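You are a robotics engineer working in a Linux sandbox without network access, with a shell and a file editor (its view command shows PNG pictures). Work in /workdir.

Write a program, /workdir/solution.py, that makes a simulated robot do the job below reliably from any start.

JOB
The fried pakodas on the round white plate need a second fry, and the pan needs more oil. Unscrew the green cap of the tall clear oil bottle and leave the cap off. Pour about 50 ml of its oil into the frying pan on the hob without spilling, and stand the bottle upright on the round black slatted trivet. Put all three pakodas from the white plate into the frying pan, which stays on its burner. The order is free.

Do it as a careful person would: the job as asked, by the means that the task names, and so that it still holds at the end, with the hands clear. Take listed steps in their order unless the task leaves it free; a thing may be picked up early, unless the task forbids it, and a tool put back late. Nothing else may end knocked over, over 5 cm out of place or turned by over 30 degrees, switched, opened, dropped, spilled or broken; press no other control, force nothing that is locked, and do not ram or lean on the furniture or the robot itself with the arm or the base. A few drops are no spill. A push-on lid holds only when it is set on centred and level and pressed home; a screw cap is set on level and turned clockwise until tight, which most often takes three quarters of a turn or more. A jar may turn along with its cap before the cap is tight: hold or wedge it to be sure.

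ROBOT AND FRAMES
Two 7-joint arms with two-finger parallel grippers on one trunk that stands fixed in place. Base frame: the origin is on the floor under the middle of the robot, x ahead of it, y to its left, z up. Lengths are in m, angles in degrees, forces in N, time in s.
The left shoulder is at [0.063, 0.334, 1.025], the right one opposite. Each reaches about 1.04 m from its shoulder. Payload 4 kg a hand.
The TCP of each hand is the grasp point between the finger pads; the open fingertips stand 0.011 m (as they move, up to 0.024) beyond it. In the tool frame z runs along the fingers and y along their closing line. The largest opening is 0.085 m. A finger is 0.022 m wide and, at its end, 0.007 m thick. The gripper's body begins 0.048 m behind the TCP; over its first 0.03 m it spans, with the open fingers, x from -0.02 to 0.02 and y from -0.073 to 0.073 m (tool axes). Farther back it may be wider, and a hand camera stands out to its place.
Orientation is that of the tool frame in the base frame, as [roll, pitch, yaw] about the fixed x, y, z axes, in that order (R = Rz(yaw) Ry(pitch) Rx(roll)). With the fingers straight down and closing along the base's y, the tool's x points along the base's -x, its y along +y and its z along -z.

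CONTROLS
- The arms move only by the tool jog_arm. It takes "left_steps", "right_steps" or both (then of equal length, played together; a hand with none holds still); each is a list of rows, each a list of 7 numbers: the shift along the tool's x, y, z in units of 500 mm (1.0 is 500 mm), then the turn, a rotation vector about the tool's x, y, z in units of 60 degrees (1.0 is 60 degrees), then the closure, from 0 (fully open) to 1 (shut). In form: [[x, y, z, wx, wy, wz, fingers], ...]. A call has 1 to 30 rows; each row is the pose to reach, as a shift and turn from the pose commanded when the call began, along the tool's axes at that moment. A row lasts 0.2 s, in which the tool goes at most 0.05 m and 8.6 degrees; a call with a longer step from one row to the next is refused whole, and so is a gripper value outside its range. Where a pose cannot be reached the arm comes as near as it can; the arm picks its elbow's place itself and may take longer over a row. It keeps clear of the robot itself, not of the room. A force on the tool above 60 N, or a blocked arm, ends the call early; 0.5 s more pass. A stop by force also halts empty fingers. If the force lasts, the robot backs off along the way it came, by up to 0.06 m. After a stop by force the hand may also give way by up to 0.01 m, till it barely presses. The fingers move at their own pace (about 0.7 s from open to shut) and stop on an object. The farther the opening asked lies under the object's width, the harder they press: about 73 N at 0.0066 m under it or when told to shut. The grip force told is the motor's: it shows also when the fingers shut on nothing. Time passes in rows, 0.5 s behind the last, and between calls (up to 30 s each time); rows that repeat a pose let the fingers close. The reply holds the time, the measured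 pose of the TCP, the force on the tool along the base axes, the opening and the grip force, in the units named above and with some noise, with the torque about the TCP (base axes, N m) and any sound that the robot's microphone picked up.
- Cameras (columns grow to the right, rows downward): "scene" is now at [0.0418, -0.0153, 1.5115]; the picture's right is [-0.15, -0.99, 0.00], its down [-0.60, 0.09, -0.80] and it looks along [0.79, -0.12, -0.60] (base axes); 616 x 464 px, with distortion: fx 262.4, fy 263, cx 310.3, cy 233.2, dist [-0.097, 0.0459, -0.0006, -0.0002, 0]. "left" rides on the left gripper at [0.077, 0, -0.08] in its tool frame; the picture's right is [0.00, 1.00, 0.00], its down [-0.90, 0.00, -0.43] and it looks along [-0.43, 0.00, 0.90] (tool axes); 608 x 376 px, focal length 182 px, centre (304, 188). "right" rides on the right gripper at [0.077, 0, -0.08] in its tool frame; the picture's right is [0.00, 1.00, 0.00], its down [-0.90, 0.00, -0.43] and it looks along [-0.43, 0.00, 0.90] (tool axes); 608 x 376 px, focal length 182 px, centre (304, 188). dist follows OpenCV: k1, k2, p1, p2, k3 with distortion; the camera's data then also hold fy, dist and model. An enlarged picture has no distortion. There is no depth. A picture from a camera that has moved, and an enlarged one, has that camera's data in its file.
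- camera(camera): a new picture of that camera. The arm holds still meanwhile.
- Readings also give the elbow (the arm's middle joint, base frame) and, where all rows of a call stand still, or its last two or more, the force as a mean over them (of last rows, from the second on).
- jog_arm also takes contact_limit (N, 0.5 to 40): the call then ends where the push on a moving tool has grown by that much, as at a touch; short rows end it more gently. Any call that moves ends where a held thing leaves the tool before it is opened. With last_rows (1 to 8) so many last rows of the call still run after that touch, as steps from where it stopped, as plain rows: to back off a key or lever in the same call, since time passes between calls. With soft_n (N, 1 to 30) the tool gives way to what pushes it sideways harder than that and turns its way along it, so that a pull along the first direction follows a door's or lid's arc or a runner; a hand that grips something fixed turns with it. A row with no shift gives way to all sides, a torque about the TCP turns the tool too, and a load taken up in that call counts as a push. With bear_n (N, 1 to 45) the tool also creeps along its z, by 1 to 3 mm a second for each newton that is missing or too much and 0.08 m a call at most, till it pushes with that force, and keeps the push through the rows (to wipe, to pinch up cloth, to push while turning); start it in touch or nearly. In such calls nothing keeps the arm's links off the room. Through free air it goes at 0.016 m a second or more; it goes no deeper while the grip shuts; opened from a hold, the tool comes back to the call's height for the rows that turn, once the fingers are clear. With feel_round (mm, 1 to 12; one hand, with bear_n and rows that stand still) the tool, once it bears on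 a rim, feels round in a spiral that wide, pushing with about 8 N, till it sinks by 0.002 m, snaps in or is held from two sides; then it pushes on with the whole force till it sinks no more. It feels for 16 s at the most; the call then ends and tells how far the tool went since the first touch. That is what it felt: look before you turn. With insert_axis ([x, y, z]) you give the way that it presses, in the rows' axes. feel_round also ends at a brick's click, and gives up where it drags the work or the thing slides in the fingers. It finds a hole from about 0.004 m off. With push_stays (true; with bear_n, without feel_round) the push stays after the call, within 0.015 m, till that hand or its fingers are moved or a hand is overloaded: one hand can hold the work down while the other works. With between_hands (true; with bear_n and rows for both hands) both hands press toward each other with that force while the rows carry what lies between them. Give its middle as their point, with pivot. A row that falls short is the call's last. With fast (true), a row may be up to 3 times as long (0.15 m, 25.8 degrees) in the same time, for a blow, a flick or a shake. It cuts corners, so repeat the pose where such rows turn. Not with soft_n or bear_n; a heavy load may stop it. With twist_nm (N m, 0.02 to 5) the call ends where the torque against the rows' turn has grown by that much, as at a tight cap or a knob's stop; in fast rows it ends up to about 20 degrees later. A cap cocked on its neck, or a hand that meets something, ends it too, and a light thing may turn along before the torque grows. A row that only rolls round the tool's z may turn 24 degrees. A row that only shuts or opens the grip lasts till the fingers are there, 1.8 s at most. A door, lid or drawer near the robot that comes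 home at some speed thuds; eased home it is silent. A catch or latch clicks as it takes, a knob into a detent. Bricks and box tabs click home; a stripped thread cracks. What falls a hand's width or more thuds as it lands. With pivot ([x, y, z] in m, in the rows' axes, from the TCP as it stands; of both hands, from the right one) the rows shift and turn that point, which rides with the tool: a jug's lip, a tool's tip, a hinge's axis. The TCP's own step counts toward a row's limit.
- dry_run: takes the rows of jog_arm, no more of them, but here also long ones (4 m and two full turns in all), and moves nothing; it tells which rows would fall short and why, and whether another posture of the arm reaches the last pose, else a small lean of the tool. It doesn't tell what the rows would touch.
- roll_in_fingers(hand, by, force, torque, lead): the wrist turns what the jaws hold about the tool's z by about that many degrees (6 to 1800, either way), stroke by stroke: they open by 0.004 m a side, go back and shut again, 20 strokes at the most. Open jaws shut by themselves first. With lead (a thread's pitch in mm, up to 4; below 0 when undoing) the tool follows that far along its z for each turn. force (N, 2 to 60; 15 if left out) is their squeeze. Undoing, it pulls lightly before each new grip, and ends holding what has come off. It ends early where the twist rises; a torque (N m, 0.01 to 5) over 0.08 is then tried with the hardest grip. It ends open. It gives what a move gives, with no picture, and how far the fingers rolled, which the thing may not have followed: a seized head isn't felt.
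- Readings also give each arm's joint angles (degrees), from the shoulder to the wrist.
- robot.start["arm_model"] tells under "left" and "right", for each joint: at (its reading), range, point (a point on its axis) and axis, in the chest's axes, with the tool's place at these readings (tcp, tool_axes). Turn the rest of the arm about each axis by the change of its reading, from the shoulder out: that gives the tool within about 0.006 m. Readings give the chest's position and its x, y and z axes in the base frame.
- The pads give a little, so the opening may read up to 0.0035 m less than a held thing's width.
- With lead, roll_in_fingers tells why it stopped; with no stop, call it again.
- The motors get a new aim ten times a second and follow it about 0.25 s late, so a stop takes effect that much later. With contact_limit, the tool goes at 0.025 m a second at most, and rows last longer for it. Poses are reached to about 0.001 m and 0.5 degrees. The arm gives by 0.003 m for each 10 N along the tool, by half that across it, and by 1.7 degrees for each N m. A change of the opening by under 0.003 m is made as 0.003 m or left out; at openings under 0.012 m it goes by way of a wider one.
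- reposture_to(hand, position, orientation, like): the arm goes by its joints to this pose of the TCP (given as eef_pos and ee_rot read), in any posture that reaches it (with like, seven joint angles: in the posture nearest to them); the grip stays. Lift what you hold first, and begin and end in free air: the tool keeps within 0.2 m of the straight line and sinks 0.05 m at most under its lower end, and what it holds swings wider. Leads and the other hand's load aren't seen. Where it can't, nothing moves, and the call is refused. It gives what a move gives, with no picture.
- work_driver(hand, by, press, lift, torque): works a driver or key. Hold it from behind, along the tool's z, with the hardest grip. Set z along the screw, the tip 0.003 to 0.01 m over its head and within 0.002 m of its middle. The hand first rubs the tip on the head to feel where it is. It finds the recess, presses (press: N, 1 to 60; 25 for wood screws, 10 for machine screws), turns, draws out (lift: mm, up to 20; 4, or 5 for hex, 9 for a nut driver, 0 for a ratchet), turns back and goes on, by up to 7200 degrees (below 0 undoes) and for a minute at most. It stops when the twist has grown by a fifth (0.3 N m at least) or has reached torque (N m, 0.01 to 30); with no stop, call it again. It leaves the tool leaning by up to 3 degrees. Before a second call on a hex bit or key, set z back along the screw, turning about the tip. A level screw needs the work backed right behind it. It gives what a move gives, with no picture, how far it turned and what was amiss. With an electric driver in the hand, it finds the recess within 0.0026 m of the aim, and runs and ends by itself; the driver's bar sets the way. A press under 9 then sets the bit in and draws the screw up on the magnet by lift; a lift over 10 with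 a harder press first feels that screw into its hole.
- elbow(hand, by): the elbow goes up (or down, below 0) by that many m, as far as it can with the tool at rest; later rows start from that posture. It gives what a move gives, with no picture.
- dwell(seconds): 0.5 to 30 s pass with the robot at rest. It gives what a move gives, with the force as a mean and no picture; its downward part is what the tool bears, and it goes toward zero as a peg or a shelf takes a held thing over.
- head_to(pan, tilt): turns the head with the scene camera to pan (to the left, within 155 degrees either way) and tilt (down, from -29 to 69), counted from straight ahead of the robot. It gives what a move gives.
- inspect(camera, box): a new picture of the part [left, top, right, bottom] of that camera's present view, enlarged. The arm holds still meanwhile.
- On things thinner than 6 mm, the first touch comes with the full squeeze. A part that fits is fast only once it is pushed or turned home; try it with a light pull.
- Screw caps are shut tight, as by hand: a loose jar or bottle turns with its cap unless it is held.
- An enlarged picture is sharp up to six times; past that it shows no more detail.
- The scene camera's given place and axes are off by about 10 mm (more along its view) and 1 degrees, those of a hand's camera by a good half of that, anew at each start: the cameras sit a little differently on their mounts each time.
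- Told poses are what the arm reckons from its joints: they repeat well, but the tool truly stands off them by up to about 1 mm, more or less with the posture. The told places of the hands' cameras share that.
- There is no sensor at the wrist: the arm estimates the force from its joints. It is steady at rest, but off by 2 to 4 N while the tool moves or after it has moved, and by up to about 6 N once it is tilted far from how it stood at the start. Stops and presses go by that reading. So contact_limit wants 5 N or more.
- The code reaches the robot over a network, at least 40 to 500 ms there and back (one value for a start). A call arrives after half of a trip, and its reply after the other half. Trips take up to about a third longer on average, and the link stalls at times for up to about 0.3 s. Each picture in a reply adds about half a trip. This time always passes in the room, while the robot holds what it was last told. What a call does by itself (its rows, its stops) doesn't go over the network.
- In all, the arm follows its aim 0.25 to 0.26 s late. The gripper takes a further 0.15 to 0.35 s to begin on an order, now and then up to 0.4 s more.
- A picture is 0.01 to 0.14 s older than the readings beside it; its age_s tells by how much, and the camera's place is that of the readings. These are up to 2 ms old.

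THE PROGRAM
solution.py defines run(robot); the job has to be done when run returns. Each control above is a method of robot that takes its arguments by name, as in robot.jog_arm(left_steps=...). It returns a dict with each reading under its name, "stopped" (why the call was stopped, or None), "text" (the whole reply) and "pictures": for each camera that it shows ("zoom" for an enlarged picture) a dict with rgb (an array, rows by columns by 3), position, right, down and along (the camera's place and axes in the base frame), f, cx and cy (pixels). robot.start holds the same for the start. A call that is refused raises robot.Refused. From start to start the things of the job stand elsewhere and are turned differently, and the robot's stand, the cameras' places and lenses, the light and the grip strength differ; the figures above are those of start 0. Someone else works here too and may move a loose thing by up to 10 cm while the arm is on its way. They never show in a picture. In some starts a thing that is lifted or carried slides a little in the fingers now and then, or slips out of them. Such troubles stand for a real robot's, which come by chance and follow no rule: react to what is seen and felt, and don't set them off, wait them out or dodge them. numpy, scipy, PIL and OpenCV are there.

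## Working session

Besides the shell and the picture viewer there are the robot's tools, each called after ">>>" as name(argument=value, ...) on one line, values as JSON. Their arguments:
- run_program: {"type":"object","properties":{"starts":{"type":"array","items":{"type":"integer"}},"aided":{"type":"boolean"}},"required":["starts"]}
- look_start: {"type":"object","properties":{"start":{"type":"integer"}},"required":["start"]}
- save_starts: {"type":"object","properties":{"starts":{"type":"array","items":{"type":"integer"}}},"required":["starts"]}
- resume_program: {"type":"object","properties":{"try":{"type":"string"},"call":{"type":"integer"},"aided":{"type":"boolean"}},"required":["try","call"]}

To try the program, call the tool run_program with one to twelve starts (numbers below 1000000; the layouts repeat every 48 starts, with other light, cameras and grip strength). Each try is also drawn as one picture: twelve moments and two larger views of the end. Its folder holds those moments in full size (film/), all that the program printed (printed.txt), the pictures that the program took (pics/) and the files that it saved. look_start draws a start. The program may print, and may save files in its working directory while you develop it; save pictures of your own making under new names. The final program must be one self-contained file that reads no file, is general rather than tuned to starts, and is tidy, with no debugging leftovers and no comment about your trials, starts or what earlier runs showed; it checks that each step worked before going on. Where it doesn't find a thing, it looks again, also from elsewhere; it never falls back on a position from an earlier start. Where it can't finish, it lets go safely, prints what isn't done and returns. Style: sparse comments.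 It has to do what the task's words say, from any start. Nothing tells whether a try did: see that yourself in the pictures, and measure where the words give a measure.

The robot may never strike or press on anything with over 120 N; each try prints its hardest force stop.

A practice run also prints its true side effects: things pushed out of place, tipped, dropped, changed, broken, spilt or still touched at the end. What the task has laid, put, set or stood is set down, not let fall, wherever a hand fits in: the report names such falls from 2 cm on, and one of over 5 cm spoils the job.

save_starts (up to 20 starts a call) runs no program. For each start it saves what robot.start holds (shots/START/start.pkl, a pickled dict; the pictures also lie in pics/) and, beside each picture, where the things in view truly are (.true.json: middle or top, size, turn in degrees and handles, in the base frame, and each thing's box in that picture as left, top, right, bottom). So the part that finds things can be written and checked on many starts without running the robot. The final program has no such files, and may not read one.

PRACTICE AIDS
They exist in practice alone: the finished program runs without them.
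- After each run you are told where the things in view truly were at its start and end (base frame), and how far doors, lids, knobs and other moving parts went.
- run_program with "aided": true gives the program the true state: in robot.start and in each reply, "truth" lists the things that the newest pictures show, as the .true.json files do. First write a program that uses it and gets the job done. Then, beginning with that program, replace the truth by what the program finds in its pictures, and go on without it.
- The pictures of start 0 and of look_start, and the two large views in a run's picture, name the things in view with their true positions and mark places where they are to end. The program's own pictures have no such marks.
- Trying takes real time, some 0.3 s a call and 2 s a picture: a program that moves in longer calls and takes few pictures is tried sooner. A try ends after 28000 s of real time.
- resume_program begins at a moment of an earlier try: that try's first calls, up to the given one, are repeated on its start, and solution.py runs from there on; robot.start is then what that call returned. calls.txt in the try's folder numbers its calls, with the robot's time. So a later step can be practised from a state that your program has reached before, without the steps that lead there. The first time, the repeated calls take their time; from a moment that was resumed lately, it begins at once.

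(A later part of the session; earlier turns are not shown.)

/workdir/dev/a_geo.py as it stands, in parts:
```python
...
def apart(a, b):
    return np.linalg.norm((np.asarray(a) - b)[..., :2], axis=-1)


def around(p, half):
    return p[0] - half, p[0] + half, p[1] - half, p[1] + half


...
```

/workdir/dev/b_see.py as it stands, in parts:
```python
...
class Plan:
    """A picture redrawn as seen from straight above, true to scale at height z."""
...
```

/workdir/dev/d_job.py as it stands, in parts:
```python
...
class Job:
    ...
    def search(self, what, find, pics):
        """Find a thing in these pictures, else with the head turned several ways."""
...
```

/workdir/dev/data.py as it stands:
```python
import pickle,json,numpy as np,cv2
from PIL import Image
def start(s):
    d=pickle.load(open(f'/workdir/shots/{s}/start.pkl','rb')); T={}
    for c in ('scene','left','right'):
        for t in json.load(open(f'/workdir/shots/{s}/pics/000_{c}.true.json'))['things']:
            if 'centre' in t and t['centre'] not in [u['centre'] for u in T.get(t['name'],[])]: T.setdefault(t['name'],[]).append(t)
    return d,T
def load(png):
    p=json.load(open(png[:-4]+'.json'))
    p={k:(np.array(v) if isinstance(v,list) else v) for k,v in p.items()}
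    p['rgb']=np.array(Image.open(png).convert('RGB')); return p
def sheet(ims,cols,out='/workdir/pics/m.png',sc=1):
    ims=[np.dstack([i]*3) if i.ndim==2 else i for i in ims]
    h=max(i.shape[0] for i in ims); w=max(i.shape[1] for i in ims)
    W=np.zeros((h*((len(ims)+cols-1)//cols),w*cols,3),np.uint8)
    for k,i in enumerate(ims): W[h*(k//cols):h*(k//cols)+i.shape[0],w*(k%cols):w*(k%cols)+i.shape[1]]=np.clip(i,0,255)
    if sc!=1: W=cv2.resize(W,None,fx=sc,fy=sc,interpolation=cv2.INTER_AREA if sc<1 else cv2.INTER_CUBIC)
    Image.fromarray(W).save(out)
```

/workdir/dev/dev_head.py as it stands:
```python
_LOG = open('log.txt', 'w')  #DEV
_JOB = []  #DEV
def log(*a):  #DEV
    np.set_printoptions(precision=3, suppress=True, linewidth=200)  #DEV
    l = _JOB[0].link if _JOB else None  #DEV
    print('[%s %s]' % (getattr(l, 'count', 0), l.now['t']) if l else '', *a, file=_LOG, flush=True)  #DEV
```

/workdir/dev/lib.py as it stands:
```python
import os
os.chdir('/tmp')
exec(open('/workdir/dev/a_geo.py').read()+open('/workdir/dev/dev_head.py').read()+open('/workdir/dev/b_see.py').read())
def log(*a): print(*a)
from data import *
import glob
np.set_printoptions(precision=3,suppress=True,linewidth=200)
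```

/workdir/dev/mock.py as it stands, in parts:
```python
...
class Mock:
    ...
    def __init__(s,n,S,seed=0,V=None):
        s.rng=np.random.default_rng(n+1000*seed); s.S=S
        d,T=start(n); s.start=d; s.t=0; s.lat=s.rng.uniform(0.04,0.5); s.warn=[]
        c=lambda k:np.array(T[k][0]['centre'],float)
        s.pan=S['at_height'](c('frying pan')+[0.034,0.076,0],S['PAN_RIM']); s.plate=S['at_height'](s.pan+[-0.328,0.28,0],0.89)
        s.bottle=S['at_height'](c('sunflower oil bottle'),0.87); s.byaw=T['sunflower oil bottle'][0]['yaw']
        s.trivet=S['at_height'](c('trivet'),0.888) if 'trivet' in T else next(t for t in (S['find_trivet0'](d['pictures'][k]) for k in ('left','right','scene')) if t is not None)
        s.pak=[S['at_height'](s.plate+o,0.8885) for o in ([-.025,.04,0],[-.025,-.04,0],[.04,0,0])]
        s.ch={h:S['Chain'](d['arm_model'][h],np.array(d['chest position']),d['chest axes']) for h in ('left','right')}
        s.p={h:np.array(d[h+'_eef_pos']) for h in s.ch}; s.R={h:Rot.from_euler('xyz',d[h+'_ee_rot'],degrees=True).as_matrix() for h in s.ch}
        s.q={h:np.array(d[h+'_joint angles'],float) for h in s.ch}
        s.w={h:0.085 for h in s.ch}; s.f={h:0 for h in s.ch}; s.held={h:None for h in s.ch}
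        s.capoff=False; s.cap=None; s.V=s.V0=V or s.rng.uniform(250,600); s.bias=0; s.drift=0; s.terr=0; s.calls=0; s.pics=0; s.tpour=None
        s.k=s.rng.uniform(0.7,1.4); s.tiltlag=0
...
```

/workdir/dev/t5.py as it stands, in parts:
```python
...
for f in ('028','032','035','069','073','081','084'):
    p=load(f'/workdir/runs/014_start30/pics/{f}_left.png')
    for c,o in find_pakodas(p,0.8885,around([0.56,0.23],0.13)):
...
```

```bash
cd /workdir/runs; for s in 1 24 18; do ls 017_start$s/pics/*left.png | sed 's/.*\///; s/_left.png//' | tr '\n' ' '; echo; done; grep -n -E 'camera' 017_start24/calls.txt | head -24 | cut -d: -f2 | cut -d' ' -f1 | tr '\n' ' '; P=$(ls 017_start24/pics/*left.png); python3 - <<'E'
import sys; sys.path.insert(0,'/workdir/dev')
from lib import *
ims=[]
for s,c,idx in ((24,(0.6,0.23),range(7,16)),(1,(0.52,0.23),range(11,20)),(18,(0.485,0.22),None)):
    fs=sorted(glob.glob(f'/workdir/runs/017_start{s}/pics/*left.png'))
    if idx is None: fs=[f for f in fs if abs(load(f)['position'][2]-1.0485)<0.003 and apart(load(f)['position'],np.array([*c,0]))<0.012][:18:2][:9]
    else: fs=[fs[i] for i in idx]
    fs+=[fs[-1]]*(9-len(fs))
    for f in fs:
        im=np.ascontiguousarray(Plan(load(f),0.8885,around(c,0.04),0.0004).rgb[::-1,::-1][:200,:200]); cv2.putText(im,f[-12:-9],(2,14),0,0.5,(255,0,0),1); ims.append(im)
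sheet(ims,9)
E
```

```text
000 018 020 023 025 028 030 033 036 038 045 047 050 052 055 076 079 081 084 086 103 106 111 114 116 119 121 123 143 146 151 154 156 159 161 163 183 186 191 194 217 220 223 226 244 245 
000 018 020 023 025 028 030 033 036 038 041 060 062 065 067 070 088 092 097 100 102 105 107 109 132 135 139 143 145 147 150 152 178 181 183 186 188 190 209 212 216 220 242 246 249 252 270 271 
000 018 020 023 025 028 030 033 036 038 041 058 061 066 070 072 075 077 080 099 103 107 111 113 116 118 120 143 145 148 150 152 170 172 175 177 179 197 199 201 203 205 223 225 227 229 232 250 252 254 256 259 276 279 283 286 334 337 340 343 362 363 
3 5 7 9 11 14 16 18 20 22 24 26 28 30 32 47 49 51 53 55 70 73 77 80 
```

View /workdir/pics/m.png

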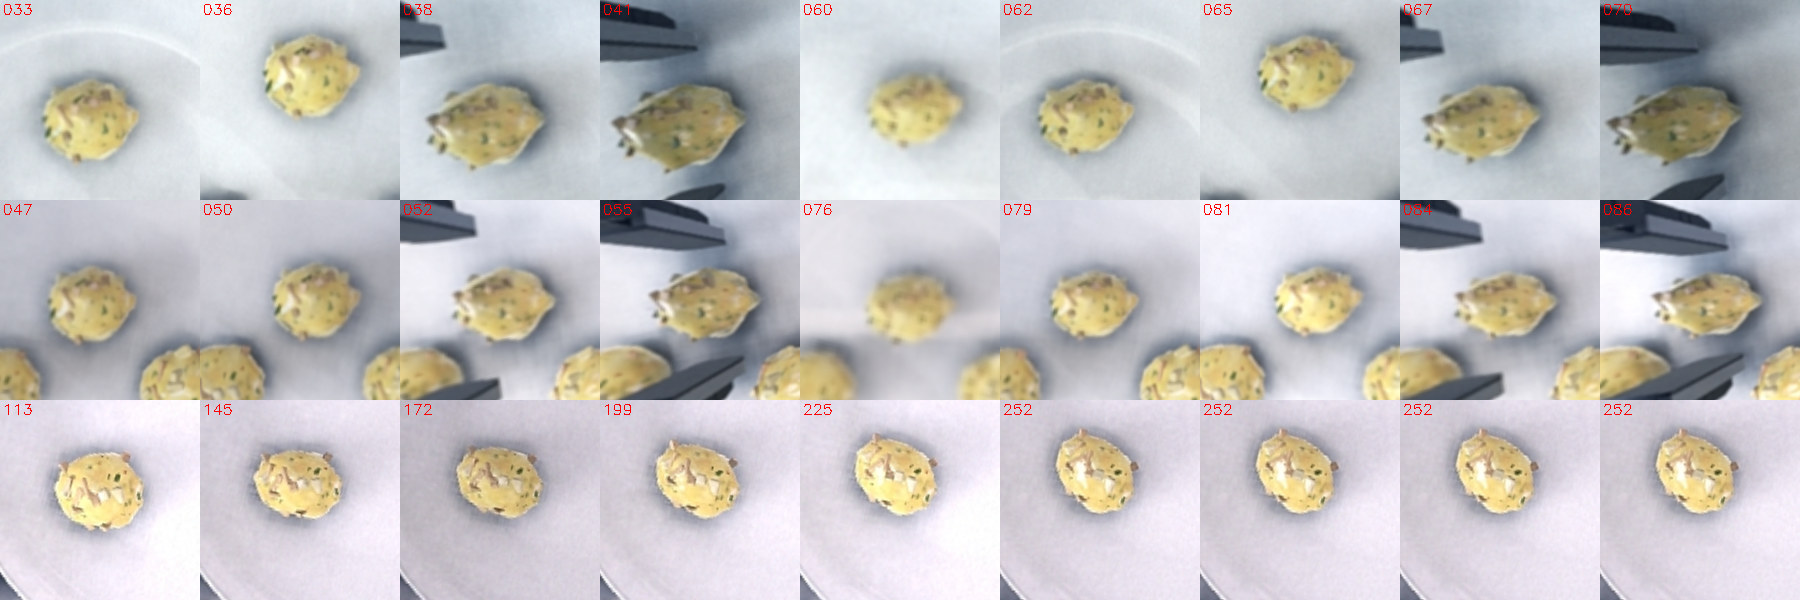

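```bash
cd /workdir/runs; python3 - <<'E'
import re
for s in (2,5,18,26,45,1,3,8,24,33,40,47):
    L=open(f'017_start{s}/log.txt').read().split('\n'); out=[]; tp=0; n=0
    for l in L:
        if '] ' not in l or not l.startswith('['): continue
        b=l.split('] ',1)[-1]; t=float(l.split(']')[0].split()[1])
        if 'lump yaw' in b:
            n+=1
            if s==18 and n>3: break
            out.append('\n%d w%s|'%(s,re.search(r'width 0.0(\S+)',b)[1]))
        elif b.startswith('  grip'):
            f=b.split()
            if float(f[3])>0.75: out.append('%s/%d/%s'%(f[1][3:],round(float(f[2])*1e4),f[3]))
        elif 'left the tool' in b: out.append('LEFT'+b.split('row ')[1][0])
        elif 'over pan' in b: out.append('-> %d/%s'%(round(float(b.split()[3])*1e4),b.split()[4]))
    print(' '.join(out),end='')
E
```

```text
2 w338| LEFT3 283/360/1.7 275/275/3.3 271/273/4.2 267/273/6.0 -> 273/5.5 
2 w309| 285/287/10.3 -> 287/10.3 
2 w317| 264/255/6.6 -> 255/6.8
5 w303| 285/293/1.7 276/283/4.6 248/248/1.1 237/244/3.0 230/236/7.5 -> 236/6.7 
5 w337| 271/276/3.1 264/276/3.8 259/268/11.5 -> 268/11.4 
5 w318| 276/281/1.5 266/276/2.9 259/223/29.4 LEFT1 
5 w288| 282/281/1.2 235/240/1.7 226/236/4.2 221/236/4.5 217/232/10.5 -> 232/10.5
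18 w304| 286/293/2.1 274/283/4.2 LEFT3 263/279/12.2 -> 279/7.5 
18 w332| 302/279/0.9 278/279/1.9 266/272/5.9 258/272/9.3 -> 268/9.6 
18 w318| LEFT3 276/279/0.9 264/272/3.9 LEFT3 216/224/4.0 LEFT3 204/224/6.3
26 w282| 
26 w285| 279/292/2.1 267/279/6.0 LEFT2 259/279/6.2 251/275/11.3 -> 275/12.0 
26 w308| 278/279/1.6 266/275/1.6 254/269/10.2 -> 269/10.6 
26 w299| 269/272/4.2 258/265/13.0 -> 265/12.7
45 w307| 283/288/2.8 277/288/3.8 273/283/4.7 -> 283/4.8 
45 w338| 272/268/9.7 -> 268/9.3 
45 w317| 272/276/1.2 264/271/3.8 260/271/4.8 -> 271/5.2
1 w302| 
1 w306| 292/291/0.8 285/289/2.4 281/291/1.2 274/289/5.1 LEFT5 
1 w266| 244/252/2.4 240/244/8.6 -> 244/8.5 
1 w336| LEFT3 296/289/1.6 281/283/3.9 -> 283/2.7 
1 w314| 308/312/1.2 301/307/2.3 LEFT3 270/276/1.7 265/276/2.5 261/273/3.9 -> 273/4.1
3 w302| 278/288/3.9 274/284/5.1 -> 284/5.3 
3 w338| 271/276/2.5 265/272/4.4 261/272/5.4 -> 272/4.8 
3 w314| 291/276/1.8 272/276/1.4 264/272/3.0 259/272/4.5 -> 272/4.3
8 w301| 288/292/1.6 280/288/3.0 275/284/4.5 -> 284/3.5 
8 w334| 279/274/3.4 275/274/4.8 -> 274/4.5 
8 w312| 267/266/6.2 -> 266/6.3
24 w307| 285/241/24.8 LEFT2 
24 w275| 253/255/1.4 247/255/3.0 243/252/4.7 -> 252/4.2 
24 w340| 283/280/1.7 277/276/3.4 273/273/3.9 -> 273/4.3 
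24 w320| 289/287/0.9 274/276/1.8 LEFT3 235/241/1.3 228/234/3.7 LEFT5 -> 224/0.0 
24 w291| 243/245/0.9 236/234/5.2 -> 234/4.7
33 w315| 285/292/1.2 278/281/8.8 -> 281/7.7 
33 w352| 287/232/23.5 LEFT1 
33 w328| 
33 w328| 252/243/2.5 248/243/4.2 -> 243/3.8 
33 w323| 266/273/5.5 -> 273/5.4
40 w292| 286/292/1.4 274/284/3.4 LEFT2 262/281/7.2 LEFT2 256/281/4.4 245/275/18.1 -> 275/18.0 
40 w330| 
40 w328| 274/272/6.8 268/272/6.6 261/269/10.3 -> 269/10.2 
40 w302| 272/275/2.2 260/272/3.3 LEFT2 248/269/9.6 -> 269/7.6
47 w294| 324/324/0.9 294/304/1.0 285/288/1.8 278/288/3.9 274/284/5.3 -> 284/4.5 
47 w330| LEFT3 275/276/2.3 269/272/3.6 265/272/5.2 -> 272/5.5 
47 w307| 263/272/4.8 -> 272/4.1
```

```bash
cd /workdir/runs; python3 - <<'E'
import re
for s in (2,5,18,26,45,1,3,8,24,33,40,47):
    L=open(f'017_start{s}/log.txt').read().split('\n'); out=[]; on=False
    for l in L:
        if '] ' not in l or not l.startswith('['): continue
        b=l.split('] ',1)[-1]
        def err(b):
            m=re.search(r'mm \[(.*?)\]',b); return str([round(float(x)) for x in m[1].split()]).replace(' ','') if m else 'None'
        def bt(b):
            return 'c'+re.search(r"'centre': (\[.*?\])",b)[1].replace(' ','')+' y'+re.search(r"'yaw': (\S+),",b)[1]+' t'+re.search(r"'tilt': (\d+)",b)[1]
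        if b.startswith('cap ['): on=True; out.append('\n%d cap'%s+err(b))
        if not on: continue
        if b.startswith(' cap grip'): out.append('G'+'/'.join(x[:6] for x in b.split()[2:]))
        elif b.startswith(' cap'): out.append(err(b))
        elif b.startswith('carry'): out.append(re.sub(r' +',' ',b))
        elif b.startswith(' set'): out.append(re.sub(r' +',' ',b))
        elif b.startswith('true yaw'): out.append('\n    '+bt(b) if 'true' not in out[-1] and not out[-1].startswith('\n    c') else bt(b))
        elif b.startswith('body'): out.append('BODY '+' '.join(b.split()[1:3])+' '+bt(b))
        elif b.startswith('roll'): out.append('\n    '+re.sub(r' +',' ',b.split('] [')[0].rsplit('[',1)[0])+' t'+l.split(']')[0].split()[1])
        elif b.startswith('cap down'): out.append('down '+re.sub(r' +',' ',b.split(']')[0][9:])+' '+b.split(']')[1].split()[0])
        elif b.startswith('at pan'): out.append('pan '+b.split(']')[1].split()[0]+' '+bt(b))
        elif '!' in b and 'push on' not in b and 'contact' not in b: out.append('!'+b[5:100])
    print(' '.join(out),end='')
E
```

```text
2 cap[0,4] [0,1] [0,-1] [-1,0] [-2,0] G0.0365/78.9/-1.0 carry [ 0.536 -0.222 1.146] to [ 0.5 -0.22 0.87] !jog_arm stopped in row 10 (right hand): the force on the tool changed by as much as was asked;   set [-0.036 0.002 -0. ] [0,1] [0,-1] [-1,0] [-1,-1] G0.0365/79.0/-1.0 
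    c[0.5,-0.221,1.007] y-56.0 t0 c[0.501,-0.221,1.007] y-70.0 t0 BODY 0.0739 72.6 c[0.501,-0.222,1.007] y-70.0 t0 !roll_in_fingers it has come off its thread and is still held {'fingers rolled': -390.0, 'stroke 
    roll [ 0. -0.001 0.009] 0.0365 78.3 0.0699  t382.0 !jog_arm None {'right hand out of reach, approached as far as the arm can': 'row 3 (row 3: joint !jog_arm None {'right hand out of reach, approached as far as the arm can': 'row 2 (row 2: joint !jog_arm None {'right hand out of reach, approached as far as the arm can': 'row 2 (row 2: joint !jog_arm stopped in row 11 (right hand): the force on the tool changed by as much as was asked;  !jog_arm stopped in row 3 (right hand): the force on the tool changed by as much as was asked; t down [-0.022 0.167 0.274 0.0365 !jog_arm None {'heard': 'thud'} !jog_arm None {'right hand out of reach, approached as far as the arm can': 'row 2 (row 2: joint pan 0.0699 c[0.844,0.024,1.152] y-11.0 t0
5 cap[0,3] [-1,0] [-1,-1] [-1,0] [-1,0] G0.0364/64.6/-1.0 carry [ 0.548 -0.44 1.146] to [ 0.5 -0.43 0.87] !jog_arm stopped in row 10 (right hand): the force on the tool changed by as much as was asked;   set [-0.048 0.011 0. ] [0,0] [0,0] [-1,0] [-1,0] G0.0364/65.9/-1.0 
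    c[0.501,-0.43,1.007] y31.0 t0 c[0.501,-0.43,1.006] y20.0 t0 BODY 0.0744 61.5 c[0.501,-0.431,1.007] y20.0 t0 !roll_in_fingers it has come off its thread and is still held {'fingers rolled': -360.0, 'stroke 
    roll [-0.001 -0.001 0.008] 0.0364 65.7 0.0744  t361.1 !jog_arm None {'right hand out of reach, approached as far as the arm can': 'row 6 (row 6: joint !jog_arm None {'right hand out of reach, approached as far as the arm can': 'row 2 (row 2: joint !jog_arm None {'right hand out of reach, approached as far as the arm can': 'row 2 (row 2: joint !jog_arm stopped in row 11 (right hand): the force on the tool changed by as much as was asked;  !jog_arm stopped in row 3 (right hand): the force on the tool changed by as much as was asked; t down [-0.018 0.157 0.274 0.0364 !jog_arm None {'heard': 'thud'} !jog_arm None {'right hand out of reach, approached as far as the arm can': 'row 2 (row 2: joint pan 0.0744 c[0.844,-0.076,1.149] y80.0 t0
18 cap[1,-1] [0,1] [0,1] [0,1] [0,1] G0.0359/68.3/-0.996 carry [ 0.525 -0.523 1.146] to [ 0.48 -0.51 0.87] !jog_arm stopped in row 10 (right hand): the force on the tool changed by as much as was asked;   set [-0.045 0.013 -0. ] [0,1] [0,1] [0,1] [0,1] G0.0359/67.6/-1.0 
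    c[0.48,-0.512,1.006] y154.0 t0 c[0.48,-0.512,1.006] y110.0 t0 BODY 0.0745 62.9 c[0.48,-0.513,1.007] y110.0 t0 !roll_in_fingers it has come off its thread and is still held {'fingers rolled': -390.0, 'stroke 
    roll [ 0.001 -0.001 0.008] 0.0359 68.4 0.0745  t516.8 !jog_arm None {'right hand out of reach, approached as far as the arm can': 'row 6 (row 6: joint !jog_arm None {'right hand out of reach, approached as far as the arm can': 'row 2 (row 2: joint !jog_arm None {'right hand out of reach, approached as far as the arm can': 'row 2 (row 2: joint !jog_arm stopped in row 12 (right hand): the force on the tool changed by as much as was asked;  !jog_arm stopped in row 3 (right hand): the force on the tool changed by as much as was asked; t down [-0.027 0.156 0.273 0.0359 !jog_arm None {'heard': 'thud'} !jog_arm None {'right hand out of reach, approached as far as the arm can': 'row 3 (row 3: joint pan 0.0745 c[0.845,-0.073,1.152] y170.0 t0
26 cap[8,5] [-1,3] [-1,-3] [-4,0] [-5,1] G0.0364/81.8/-0.996 carry [ 0.594 -0.348 1.146] to [ 0.51 -0.35 0.87] !jog_arm stopped in row 10 (right hand): the force on the tool changed by as much as was asked;   set [-0.084 -0.001 -0. ] [-1,3] [-1,-3] [-4,0] [-5,1] G0.0364/81.8/-1.0 
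    c[0.511,-0.349,1.007] y41.0 t0 c[0.511,-0.349,1.007] y20.0 t0 BODY 0.0741 80.7 c[0.511,-0.35,1.007] y20.0 t0 !roll_in_fingers it has come off its thread and is still held {'fingers rolled': -370.0, 'stroke 
    roll [ 0. -0.002 0.008] 0.0364 81.8 0.0731  t376.6 !jog_arm None {'right hand out of reach, approached as far as the arm can': 'row 6 (row 6: joint !jog_arm None {'right hand out of reach, approached as far as the arm can': 'row 2 (row 2: joint !jog_arm None {'right hand out of reach, approached as far as the arm can': 'row 2 (row 2: joint !jog_arm stopped in row 11 (right hand): the force on the tool changed by as much as was asked;  !jog_arm stopped in row 3 (right hand): the force on the tool changed by as much as was asked; t down [-0.002 0.155 0.274 0.0364 !jog_arm None {'heard': 'thud'} !jog_arm None {'right hand out of reach, approached as far as the arm can': 'row 2 (row 2: joint pan 0.0731 c[0.901,-0.028,1.151] y80.0 t0
45 cap[-1,8] [-1,4] [1,-3] [-3,-1] [-5,-1] G0.036/66.8/-1.0 carry [ 0.545 -0.22 1.146] to [ 0.5 -0.22 0.87] !jog_arm stopped in row 9 (right hand): the force on the tool changed by as much as was asked; t  set [-0.045 -0. 0. ] [-1,4] [1,-3] [-4,0] [-5,-1] G0.036/67.7/-1.0 
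    c[0.5,-0.22,1.006] y115.0 t0 c[0.5,-0.221,1.006] y110.0 t0 BODY 0.0744 67.1 c[0.5,-0.221,1.007] y110.0 t0 !roll_in_fingers it has come off its thread and is still held {'fingers rolled': -380.0, 'stroke 
    roll [ 0. -0.003 0.009] 0.036 68.5 0.0712  t344.3 !jog_arm None {'right hand out of reach, approached as far as the arm can': 'row 3 (row 3: joint !jog_arm None {'right hand out of reach, approached as far as the arm can': 'row 2 (row 2: joint !jog_arm None {'right hand out of reach, approached as far as the arm can': 'row 2 (row 2: joint !jog_arm stopped in row 10 (right hand): the force on the tool changed by as much as was asked;  !jog_arm stopped in row 3 (right hand): the force on the tool changed by as much as was asked; t down [-0.097 0.141 0.274 0.036 !jog_arm None {'heard': 'thud'} !jog_arm None {'right hand out of reach, approached as far as the arm can': 'row 2 (row 2: joint pan 0.0712 c[0.897,0.023,1.154] y170.0 t0
1 cap[-1,2] [0,2] [0,-2] [-2,0] [-3,0] G0.0364/57.9/-1.0 
    c[0.449,-0.299,1.007] y147.0 t0 c[0.449,-0.298,1.006] y110.0 t0 BODY 0.0749 57.9 c[0.449,-0.299,1.007] y110.0 t0 !roll_in_fingers it has come off its thread and is still held {'fingers rolled': -380.0, 'stroke 
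    roll [ 0.001 -0.001 0.008] 0.0364 58.3 0.0749  t350.2 !jog_arm None {'right hand out of reach, approached as far as the arm can': 'row 8 (row 8: joint !jog_arm None {'right hand out of reach, approached as far as the arm can': 'row 2 (row 2: joint !jog_arm None {'right hand out of reach, approached as far as the arm can': 'row 2 (row 2: joint !jog_arm stopped in row 10 (right hand): the force on the tool changed by as much as was asked;  !jog_arm stopped in row 3 (right hand): the force on the tool changed by as much as was asked; t down [-0.069 0.134 0.274 0.0364 !jog_arm None {'heard': 'thud'} !jog_arm None {'right hand out of reach, approached as far as the arm can': 'row 2 (row 2: joint pan 0.0741 c[0.853,-0.028,1.149] y173.0 t20
3 cap[-1,0] [0,0] [-1,0] [0,0] [0,0] G0.0364/81.8/-1.0 
    c[0.415,-0.327,1.007] y-111.0 t0 c[0.415,-0.326,1.006] y-70.0 t0 BODY 0.074 77.1 c[0.415,-0.327,1.007] y-70.0 t0 !roll_in_fingers it has come off its thread and is still held {'heard': 'crack', 'fingers rolled 
    roll [ 0.001 -0.002 0.007] 0.0364 78.7 0.0672  t313.2 !jog_arm stopped in row 11 (right hand): the force on the tool changed by as much as was asked;  down [0. 0.002 0.  0.0364 pan 0.0672 c[0.843,-0.024,1.153] y-10.0 t0
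8 cap[-4,6] [-2,3] [0,-2] [-3,-1] [-4,-1] G0.036/66.6/-1.0 
    c[0.408,-0.21,1.006] y180.0 t0 c[0.409,-0.21,1.006] y-171.0 t0 BODY 0.0745 63.0 c[0.408,-0.211,1.007] y-170.0 t0 !roll_in_fingers it has come off its thread and is still held {'fingers rolled': -330.0, 'stroke 
    roll [-0.001 -0.002 0.008] 0.036 68.8 0.0731  t335.7 !jog_arm stopped in row 10 (right hand): the force on the tool changed by as much as was asked;  down [-0.001 0.001 0.001 0.036 pan 0.0706 c[0.849,0.025,1.151] y-101.0 t0
24 cap[-1,0] [-1,0] [0,0] [0,0] [-1,0] G0.0364/65.7/-1.0 
    c[0.456,-0.384,1.007] y51.0 t0 c[0.456,-0.384,1.006] y20.0 t0 BODY 0.0745 66.6 c[0.456,-0.384,1.007] y20.0 t0 !roll_in_fingers it has come off its thread and is still held {'fingers rolled': -370.0, 'stroke 
    roll [ 0.001 -0.001 0.009] 0.036 67.1 0.0738  t397.5 !jog_arm stopped in row 10 (right hand): the force on the tool changed by as much as was asked;  down [0. 0.001 0.001 0.036 pan 0.0735 c[0.892,-0.024,1.148] y76.0 t1
33 cap[2,0] [0,-1] [0,2] [1,0] [2,0] G0.0365/76.6/-1.0 
    c[0.355,-0.407,1.007] y57.0 t0 c[0.355,-0.407,1.006] y100.0 t0 BODY 0.0745 68.4 c[0.355,-0.408,1.007] y100.0 t0 !roll_in_fingers it has come off its thread and is still held {'fingers rolled': -290.0, 'stroke 
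    roll [ 0.002 -0.001 0.008] 0.0365 74.5 0.074  t395.7
40 cap[1,-1] [1,-2] [0,2] [2,0] [3,0] G0.036/66.1/-1.0 
    c[0.488,-0.265,1.006] y63.0 t0 c[0.488,-0.264,1.007] y20.0 t0 BODY 0.0745 65.1 c[0.488,-0.264,1.007] y20.0 t0 !roll_in_fingers it has come off its thread and is still held {'fingers rolled': -390.0, 'stroke 
    roll [-0. -0.002 0.008] 0.036 68.8 0.0721  t331.6 !jog_arm None {'right hand out of reach, approached as far as the arm can': 'row 7 (row 7: joint !jog_arm None {'right hand out of reach, approached as far as the arm can': 'row 2 (row 2: joint !jog_arm None {'right hand out of reach, approached as far as the arm can': 'row 2 (row 2: joint !jog_arm stopped in row 11 (right hand): the force on the tool changed by as much as was asked;  !jog_arm stopped in row 3 (right hand): the force on the tool changed by as much as was asked; t down [-0.063 0.142 0.274 0.036 !jog_arm None {'heard': 'thud'} !jog_arm None {'right hand out of reach, approached as far as the arm can': 'row 2 (row 2: joint pan 0.0721 c[0.844,0.025,1.152] y80.0 t0
47 cap[-2,4] [0,0] [0,-2] [-1,-1] [-2,-1] G0.036/70.0/-1.0 
    c[0.438,-0.23,1.007] y-88.0 t0 c[0.438,-0.23,1.006] y-70.0 t0 BODY 0.0744 70.1 c[0.438,-0.231,1.007] y-70.0 t0 !roll_in_fingers it has come off its thread and is still held {'fingers rolled': -320.0, 'stroke 
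    roll [ 0.001 -0.001 0.008] 0.036 72.2 0.0708  t320.9 !jog_arm None {'right hand out of reach, approached as far as the arm can': 'row 9 (row 9: joint !jog_arm None {'right hand out of reach, approached as far as the arm can': 'row 2 (row 2: joint !jog_arm None {'right hand out of reach, approached as far as the arm can': 'row 2 (row 2: joint !jog_arm stopped in row 28 (right hand): the force on the tool changed by as much as was asked;  !jog_arm stopped in row 5 (right hand): the force on the tool changed by as much as was asked; t !jog_arm stopped in row 6 (right hand): the force on the tool changed by as much as was asked; t down [-0.021 0.143 0.228 0.036 !jog_arm None {'heard': 'thud'} !jog_arm None {'right hand out of reach, approached as far as the arm can': 'row 4 (row 4: joint pan 0.0708 c[0.844,0.025,1.152] y-10.0 t0
```

```bash
cd /workdir; ls; ls dev; wc -l dev/*.py; cat dev/mk.sh; cat dev/a_geo.py dev/dev_head.py
```

```text
__pycache__
crop.py
dev
mont.py
pics
runs
shots
solution.py
start0
tab.py
a_geo.py
b_see.py
c_arm.py
d_job.py
data.py
dev_head.py
e10.py
e9.py
lib.py
mk.sh
mock.py
old
t5.py
t6.py
  124 dev/a_geo.py
  254 dev/b_see.py
  150 dev/c_arm.py
  460 dev/d_job.py
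   19 dev/data.py
    6 dev/dev_head.py
   19 dev/e10.py
   19 dev/e9.py
    7 dev/lib.py
  143 dev/mock.py
   17 dev/t5.py
    6 dev/t6.py
 1224 total
#!/bin/bash
cd /workdir/dev; cat a_geo.py dev_head.py b_see.py c_arm.py d_job.py "$@" > ../solution.py; python3 -m py_compile ../solution.py
"""Put three pakodas in the pan, uncap the oil bottle, pour 50 ml and stand the bottle on the trivet.

The left hand moves the pakodas and holds the bottle; the right hand works the cap and watches.
"""
import cv2
import numpy as np
from scipy.optimize import least_squares
from scipy.spatial.transform import Rotation as Rot

UP = np.array([0.0, 0.0, 1.0])
OPEN = 0.085

# Heights and sizes (m)
COUNTER = 0.87
GRATE = COUNTER + 0.046
BOTTLE_HEIGHT, BOTTLE_HALF, MOUTH_RADIUS = 0.273, 0.0395, 0.0135
CAP_TOP, CAP_HEIGHT, CAP_RADIUS = 0.276, 0.018, 0.0183
TRIVET_TOP, TRIVET_RADIUS, SLAT_PITCH = COUNTER + 0.018, 0.09, 0.0205
PLATE_RIM, PLATE_FLOOR, PLATE_RADIUS = COUNTER + 0.02, COUNTER + 0.006, 0.1
PAN_RIM, PAN_FLOOR, PAN_RADIUS = COUNTER + 0.091, COUNTER + 0.05, 0.101
PAKODA_HALF = 0.0125

# Where to search: x from, x to, y from, y to
WORKTOP = (0.2, 0.8, -0.8, 0.55)
HOB = (0.6, 1.1, -0.4, 0.3)


class Unfinished(Exception):
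    pass


# ---------------------------------------------------------------- geometry

def unit(v):
    v = np.asarray(v, float)
    return v / np.linalg.norm(v, axis=-1, keepdims=True)


def turn(axis, deg):
    x, y, z = axis / np.linalg.norm(axis)
    k = np.array([[0, -z, y], [z, 0, -x], [-y, x, 0]])
    a = np.radians(deg)
    return np.eye(3) + np.sin(a) * k + (1 - np.cos(a)) * k @ k


def heading(deg):
    return np.array([np.cos(np.radians(deg)), np.sin(np.radians(deg)), 0.0])


def bearing(v):
    return np.degrees(np.arctan2(v[1], v[0]))


def wrap(deg, period=360):
    return (deg + period / 2) % period - period / 2


def at_height(p, z):
    return np.array([p[0], p[1], z])


def apart(a, b):
    return np.linalg.norm((np.asarray(a) - b)[..., :2], axis=-1)


def around(p, half):
    return p[0] - half, p[0] + half, p[1] - half, p[1] + half


def tool_axes(yaw, pitch, roll=0.0):
    """Fingers toward yaw and pitch degrees below level; at roll 0 the camera is on the upper side."""
    z = heading(yaw) * np.cos(np.radians(pitch)) - UP * np.sin(np.radians(pitch))
    y = heading(yaw - 90)
    return np.column_stack([np.cross(y, z), y, z]) @ turn(UP, roll)


def fingertip(width):
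    """How far the fingertips stand beyond the TCP at this opening."""
    return np.sqrt(0.057 ** 2 - (width / 2 - 0.005) ** 2) - 0.033


class Chain:
    def __init__(self, model, chest, chest_axes):
        axes = np.array(chest_axes, float).T
        self.at = np.array(model['at'], float)
        low, high = np.array(model['range'], float).T
        self.low, self.high = low + [6, 6, 6, 22, 6, 4, 6], high - [6, 6, 6, 5, 6, 4, 6]
        self.point = np.array(model['point']) @ axes.T + chest
        self.axis = np.array(model['axis']) @ axes.T
        self.tcp = axes @ model['tcp'] + chest
        self.axes = axes @ np.array(model['tool_axes']).T
        self.shoulder = self.point[1]

    def forward(self, q):
        R, t, points, axes = np.eye(3), np.zeros(3), [], []
        for p, a, change in zip(self.point, self.axis, q - self.at):
            points.append(R @ p + t)
            axes.append(R @ a)
            step = turn(a, change)
            t = t + R @ (p - step @ p)
            R = R @ step
        return R @ self.tcp + t, R @ self.axes, np.array(points), np.array(axes)

    def posture(self, pos, R):
        """Joint angles for this pose with the elbow up and a margin to every limit, or None."""
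        wrist = pos - R[:, 2] * np.linalg.norm(self.tcp - self.point[5]) - self.shoulder
        if not 0.25 < np.linalg.norm(wrist) < 0.73:
            return None
        steep = R[2, 2] < -0.5
        q = np.array([bearing(wrist) * self.axis[0, 2], 30, 0, 90, 0, 70 if steep else -60, 0])
        for i in range(70):
            p, Q, points, axes = self.forward(q)
            miss = np.r_[pos - p, 0.3 * Rot.from_matrix(R @ Q.T).as_rotvec()]
            if i > 20 and np.linalg.norm(miss) < 5e-4:
                return q
            J = np.vstack([np.cross(axes, p - points).T, 0.3 * axes.T])
            inverse = J.T @ np.linalg.inv(J @ J.T + 1e-4 * np.eye(6))
            step = np.degrees(inverse @ miss)
            if i < 20:
                step -= 0.4 * q[2] * (np.eye(7) - inverse @ J)[:, 2]
            q = np.clip(q + step / max(1, np.abs(step).max() / 20), self.low, self.high)
        return None


_LOG = open('log.txt', 'w')  #DEV
_JOB = []  #DEV
def log(*a):  #DEV
    np.set_printoptions(precision=3, suppress=True, linewidth=200)  #DEV
    l = _JOB[0].link if _JOB else None  #DEV
    print('[%s %s]' % (getattr(l, 'count', 0), l.now['t']) if l else '', *a, file=_LOG, flush=True)  #DEV
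```

```bash
cd /workdir/dev; cat c_arm.py
```

```text
# ---------------------------------------------------------------- the robot

class Link:
    def __init__(self, robot):
        self.robot = robot
        self.now = robot.start
        self.truth = {}  #DEV
        self.note_truth(robot.start)  #DEV

    def note_truth(self, reply):  #DEV
        for name in {t['name'] for t in reply.get('truth') or []}:  #DEV
            self.truth[name] = [t for t in reply['truth'] if t['name'] == name and 'centre' in t] or self.truth.get(name)  #DEV

    def call(self, name, **args):
        reply = getattr(self.robot, name)(**args)
        if 'left_eef_pos' in reply:
            self.now = reply
        self.count = getattr(self, 'count', 0) + 1  #DEV
        self.note_truth(reply)  #DEV
        odd = {k: v for k, v in reply.items() if not k.startswith(('left_', 'right_', 'chest', 'head', 'left joints', 'right joints', 'stopped', 'taken', 'enlarged')) and k not in ('t', 'text', 'pictures', 'truth') and 'times' not in k}  #DEV
        if odd or reply.get('stopped'): log('   !', name, str(reply.get('stopped'))[:150], odd)  #DEV
        return reply

    def picture(self, camera):
        return self.call('camera', camera=camera)['pictures'][camera]


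class Arm:
    def __init__(self, link, hand):
        start = link.robot.start
        self.link, self.hand = link, hand
        self.chain = Chain(start['arm_model'][hand], np.array(start['chest position']), start['chest axes'])
        self.asked = OPEN
        self.mount = np.zeros(6)

    def reading(self, name):
        return self.link.now[f'{self.hand}_{name}']

    @property
    def pos(self):
        return np.array(self.reading('eef_pos'))

    @property
    def axes(self):
        return Rot.from_euler('xyz', self.reading('ee_rot'), degrees=True).as_matrix()

    @property
    def width(self):
        return self.reading('grip_width')

    @property
    def squeeze(self):
        return self.reading('gripper_force')

    def yaw_to(self, p):
        return bearing(p - self.chain.shoulder)

    def reaches(self, pos, R):
        return self.chain.posture(pos, R) is not None

    def go(self, pos, R):
        """Through free air to this pose, with the elbow up."""
        like = self.chain.posture(pos, R)
        if like is None:
            raise Unfinished(f'the {self.hand} hand cannot reach {np.round(pos, 2)}')
        yaw = bearing(R[:, 0]) if abs(R[2, 0]) < 0.9999 else bearing(R[:, 1]) - 90
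        rest = turn(UP, -yaw) @ R
        angles = np.degrees([np.arctan2(-rest[1, 2], rest[1, 1]), np.arctan2(-rest[2, 0], rest[0, 0])]).tolist() + [float(yaw)]
        try:
            self.link.call('reposture_to', hand=self.hand, position=pos.tolist(), orientation=angles, like=like.tolist())
        except self.link.robot.Refused as why:
            log('   ! refused', why, pos, like)  #DEV
            self.move(pos, R)
        if np.linalg.norm(self.pos - pos) > 0.02:
            raise Unfinished(f'the {self.hand} hand did not get to {np.round(pos, 2)}')

    def play(self, poses, **options):
        """Run through the poses, one a row. False if the call was stopped."""
        for i in range(0, len(poses), 30):
            p0, R0 = self.pos, self.axes
            rows = [(R0.T @ (p - p0) / 0.5).tolist() + (Rot.from_matrix(R0.T @ R).as_rotvec(degrees=True) / 60).tolist()
                    + [float(1 - self.asked / OPEN)] for p, R in poses[i:i + 30]]
            if self.link.call('jog_arm', **{self.hand + '_steps': rows}, **options)['stopped']:
                return False
        return True

    def move(self, pos=None, R=None, step=0.03, angle=6.0, **options):
        """In a straight line, by at most step metres and angle degrees a row."""
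        p0, R0 = self.pos, self.axes
        shift = np.zeros(3) if pos is None else pos - p0
        swing = np.zeros(3) if R is None else Rot.from_matrix(R0.T @ R).as_rotvec()
        n = int(np.ceil(max(np.linalg.norm(shift) / step, np.degrees(np.linalg.norm(swing)) / angle, 1)))
        shares = np.arange(1, n + 1) / n
        if n > 2 and 'contact_limit' not in options:
            shares = np.cumsum([0.35, 0.65] + [1] * (n - 2) + [0.65, 0.35]) / n
        return self.play([(p0 + s * shift, R0 @ Rot.from_rotvec(s * swing).as_matrix()) for s in shares], **options)

    def settle(self, pos, R):
        for _ in range(2):
            if np.linalg.norm(self.pos - pos) > 0.0008 or Rot.from_matrix(self.axes.T @ R).magnitude() > 0.008:
                self.move(pos, R, step=0.01, angle=3)

    def feel_to(self, pos, R=None, step=0.005, limit=7):
        """Slowly toward pos. False if something is in the way."""
        return self.move(pos, R, step=step, contact_limit=limit) or np.linalg.norm(self.pos - pos) < 0.002

    def set_down(self, z):
        """Lower what is held till it stands, which is expected with the TCP at z. False if it meets nothing."""
        for _ in range(3):
            before = self.pos[2]
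            if self.move(at_height(self.pos, z - 0.012), step=0.002, contact_limit=7):
                return False
            if self.pos[2] < z + 0.002 or before - self.pos[2] < 0.002:
                break
        return True

    def grip(self, width):
        """Ask for this opening; a small change is made by way of a wider one."""
        widths = [width] if abs(width - self.asked) > 0.0032 or width == self.asked else [max(width, self.asked) + 0.0035, width]
        self.asked = width
        rows = [[0.0] * 6 + [float(1 - min(w, OPEN) / OPEN)] for w in widths + [width]]
        self.link.call('jog_arm', **{self.hand + '_steps': rows})

    def look(self):
        return remounted(self.link.picture(self.hand), self.mount)

    def zoom(self, pic, point, half):
        """A new, enlarged picture of what lies within half metres of this point in pic."""
        h, w = pic['rgb'].shape[:2]
        dy = float(np.clip(half * pic['f'] / max((point - pic['position']) @ pic['along'], 0.05), h / 12, h / 2))
        dx = dy * w / h
        u, v = np.clip(project(pic, point), [dx, dy], [w - dx, h - dy])
        reply = self.link.call('inspect', camera=self.hand, box=[int(u - dx), int(v - dy), int(u + dx), int(v + dy)])
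        return remounted(reply['pictures']['zoom'], self.mount)

    def calibrate(self, place, toward):
        """Look down from this place with the hand turned several ways; returns the pictures."""
        yaw = self.yaw_to(place)
        side = np.sign(self.chain.at[6]) * -np.sign(self.chain.axis[6, 2])
        poses = [(place, tool_axes(yaw, 90, side * roll)) for roll in (135, 70, 0, -70)]
        poses.append((place + 0.13 * heading(toward), tool_axes(toward, 58)))
        pics = []
        for pos, R in poses:
            self.go(pos, R)
            pics.append(self.link.picture(self.hand))
        self.mount = mount_error(pics)
        log(self.hand, 'mount', self.mount * 1000)  #DEV
        return [remounted(p, self.mount) for p in pics]
```

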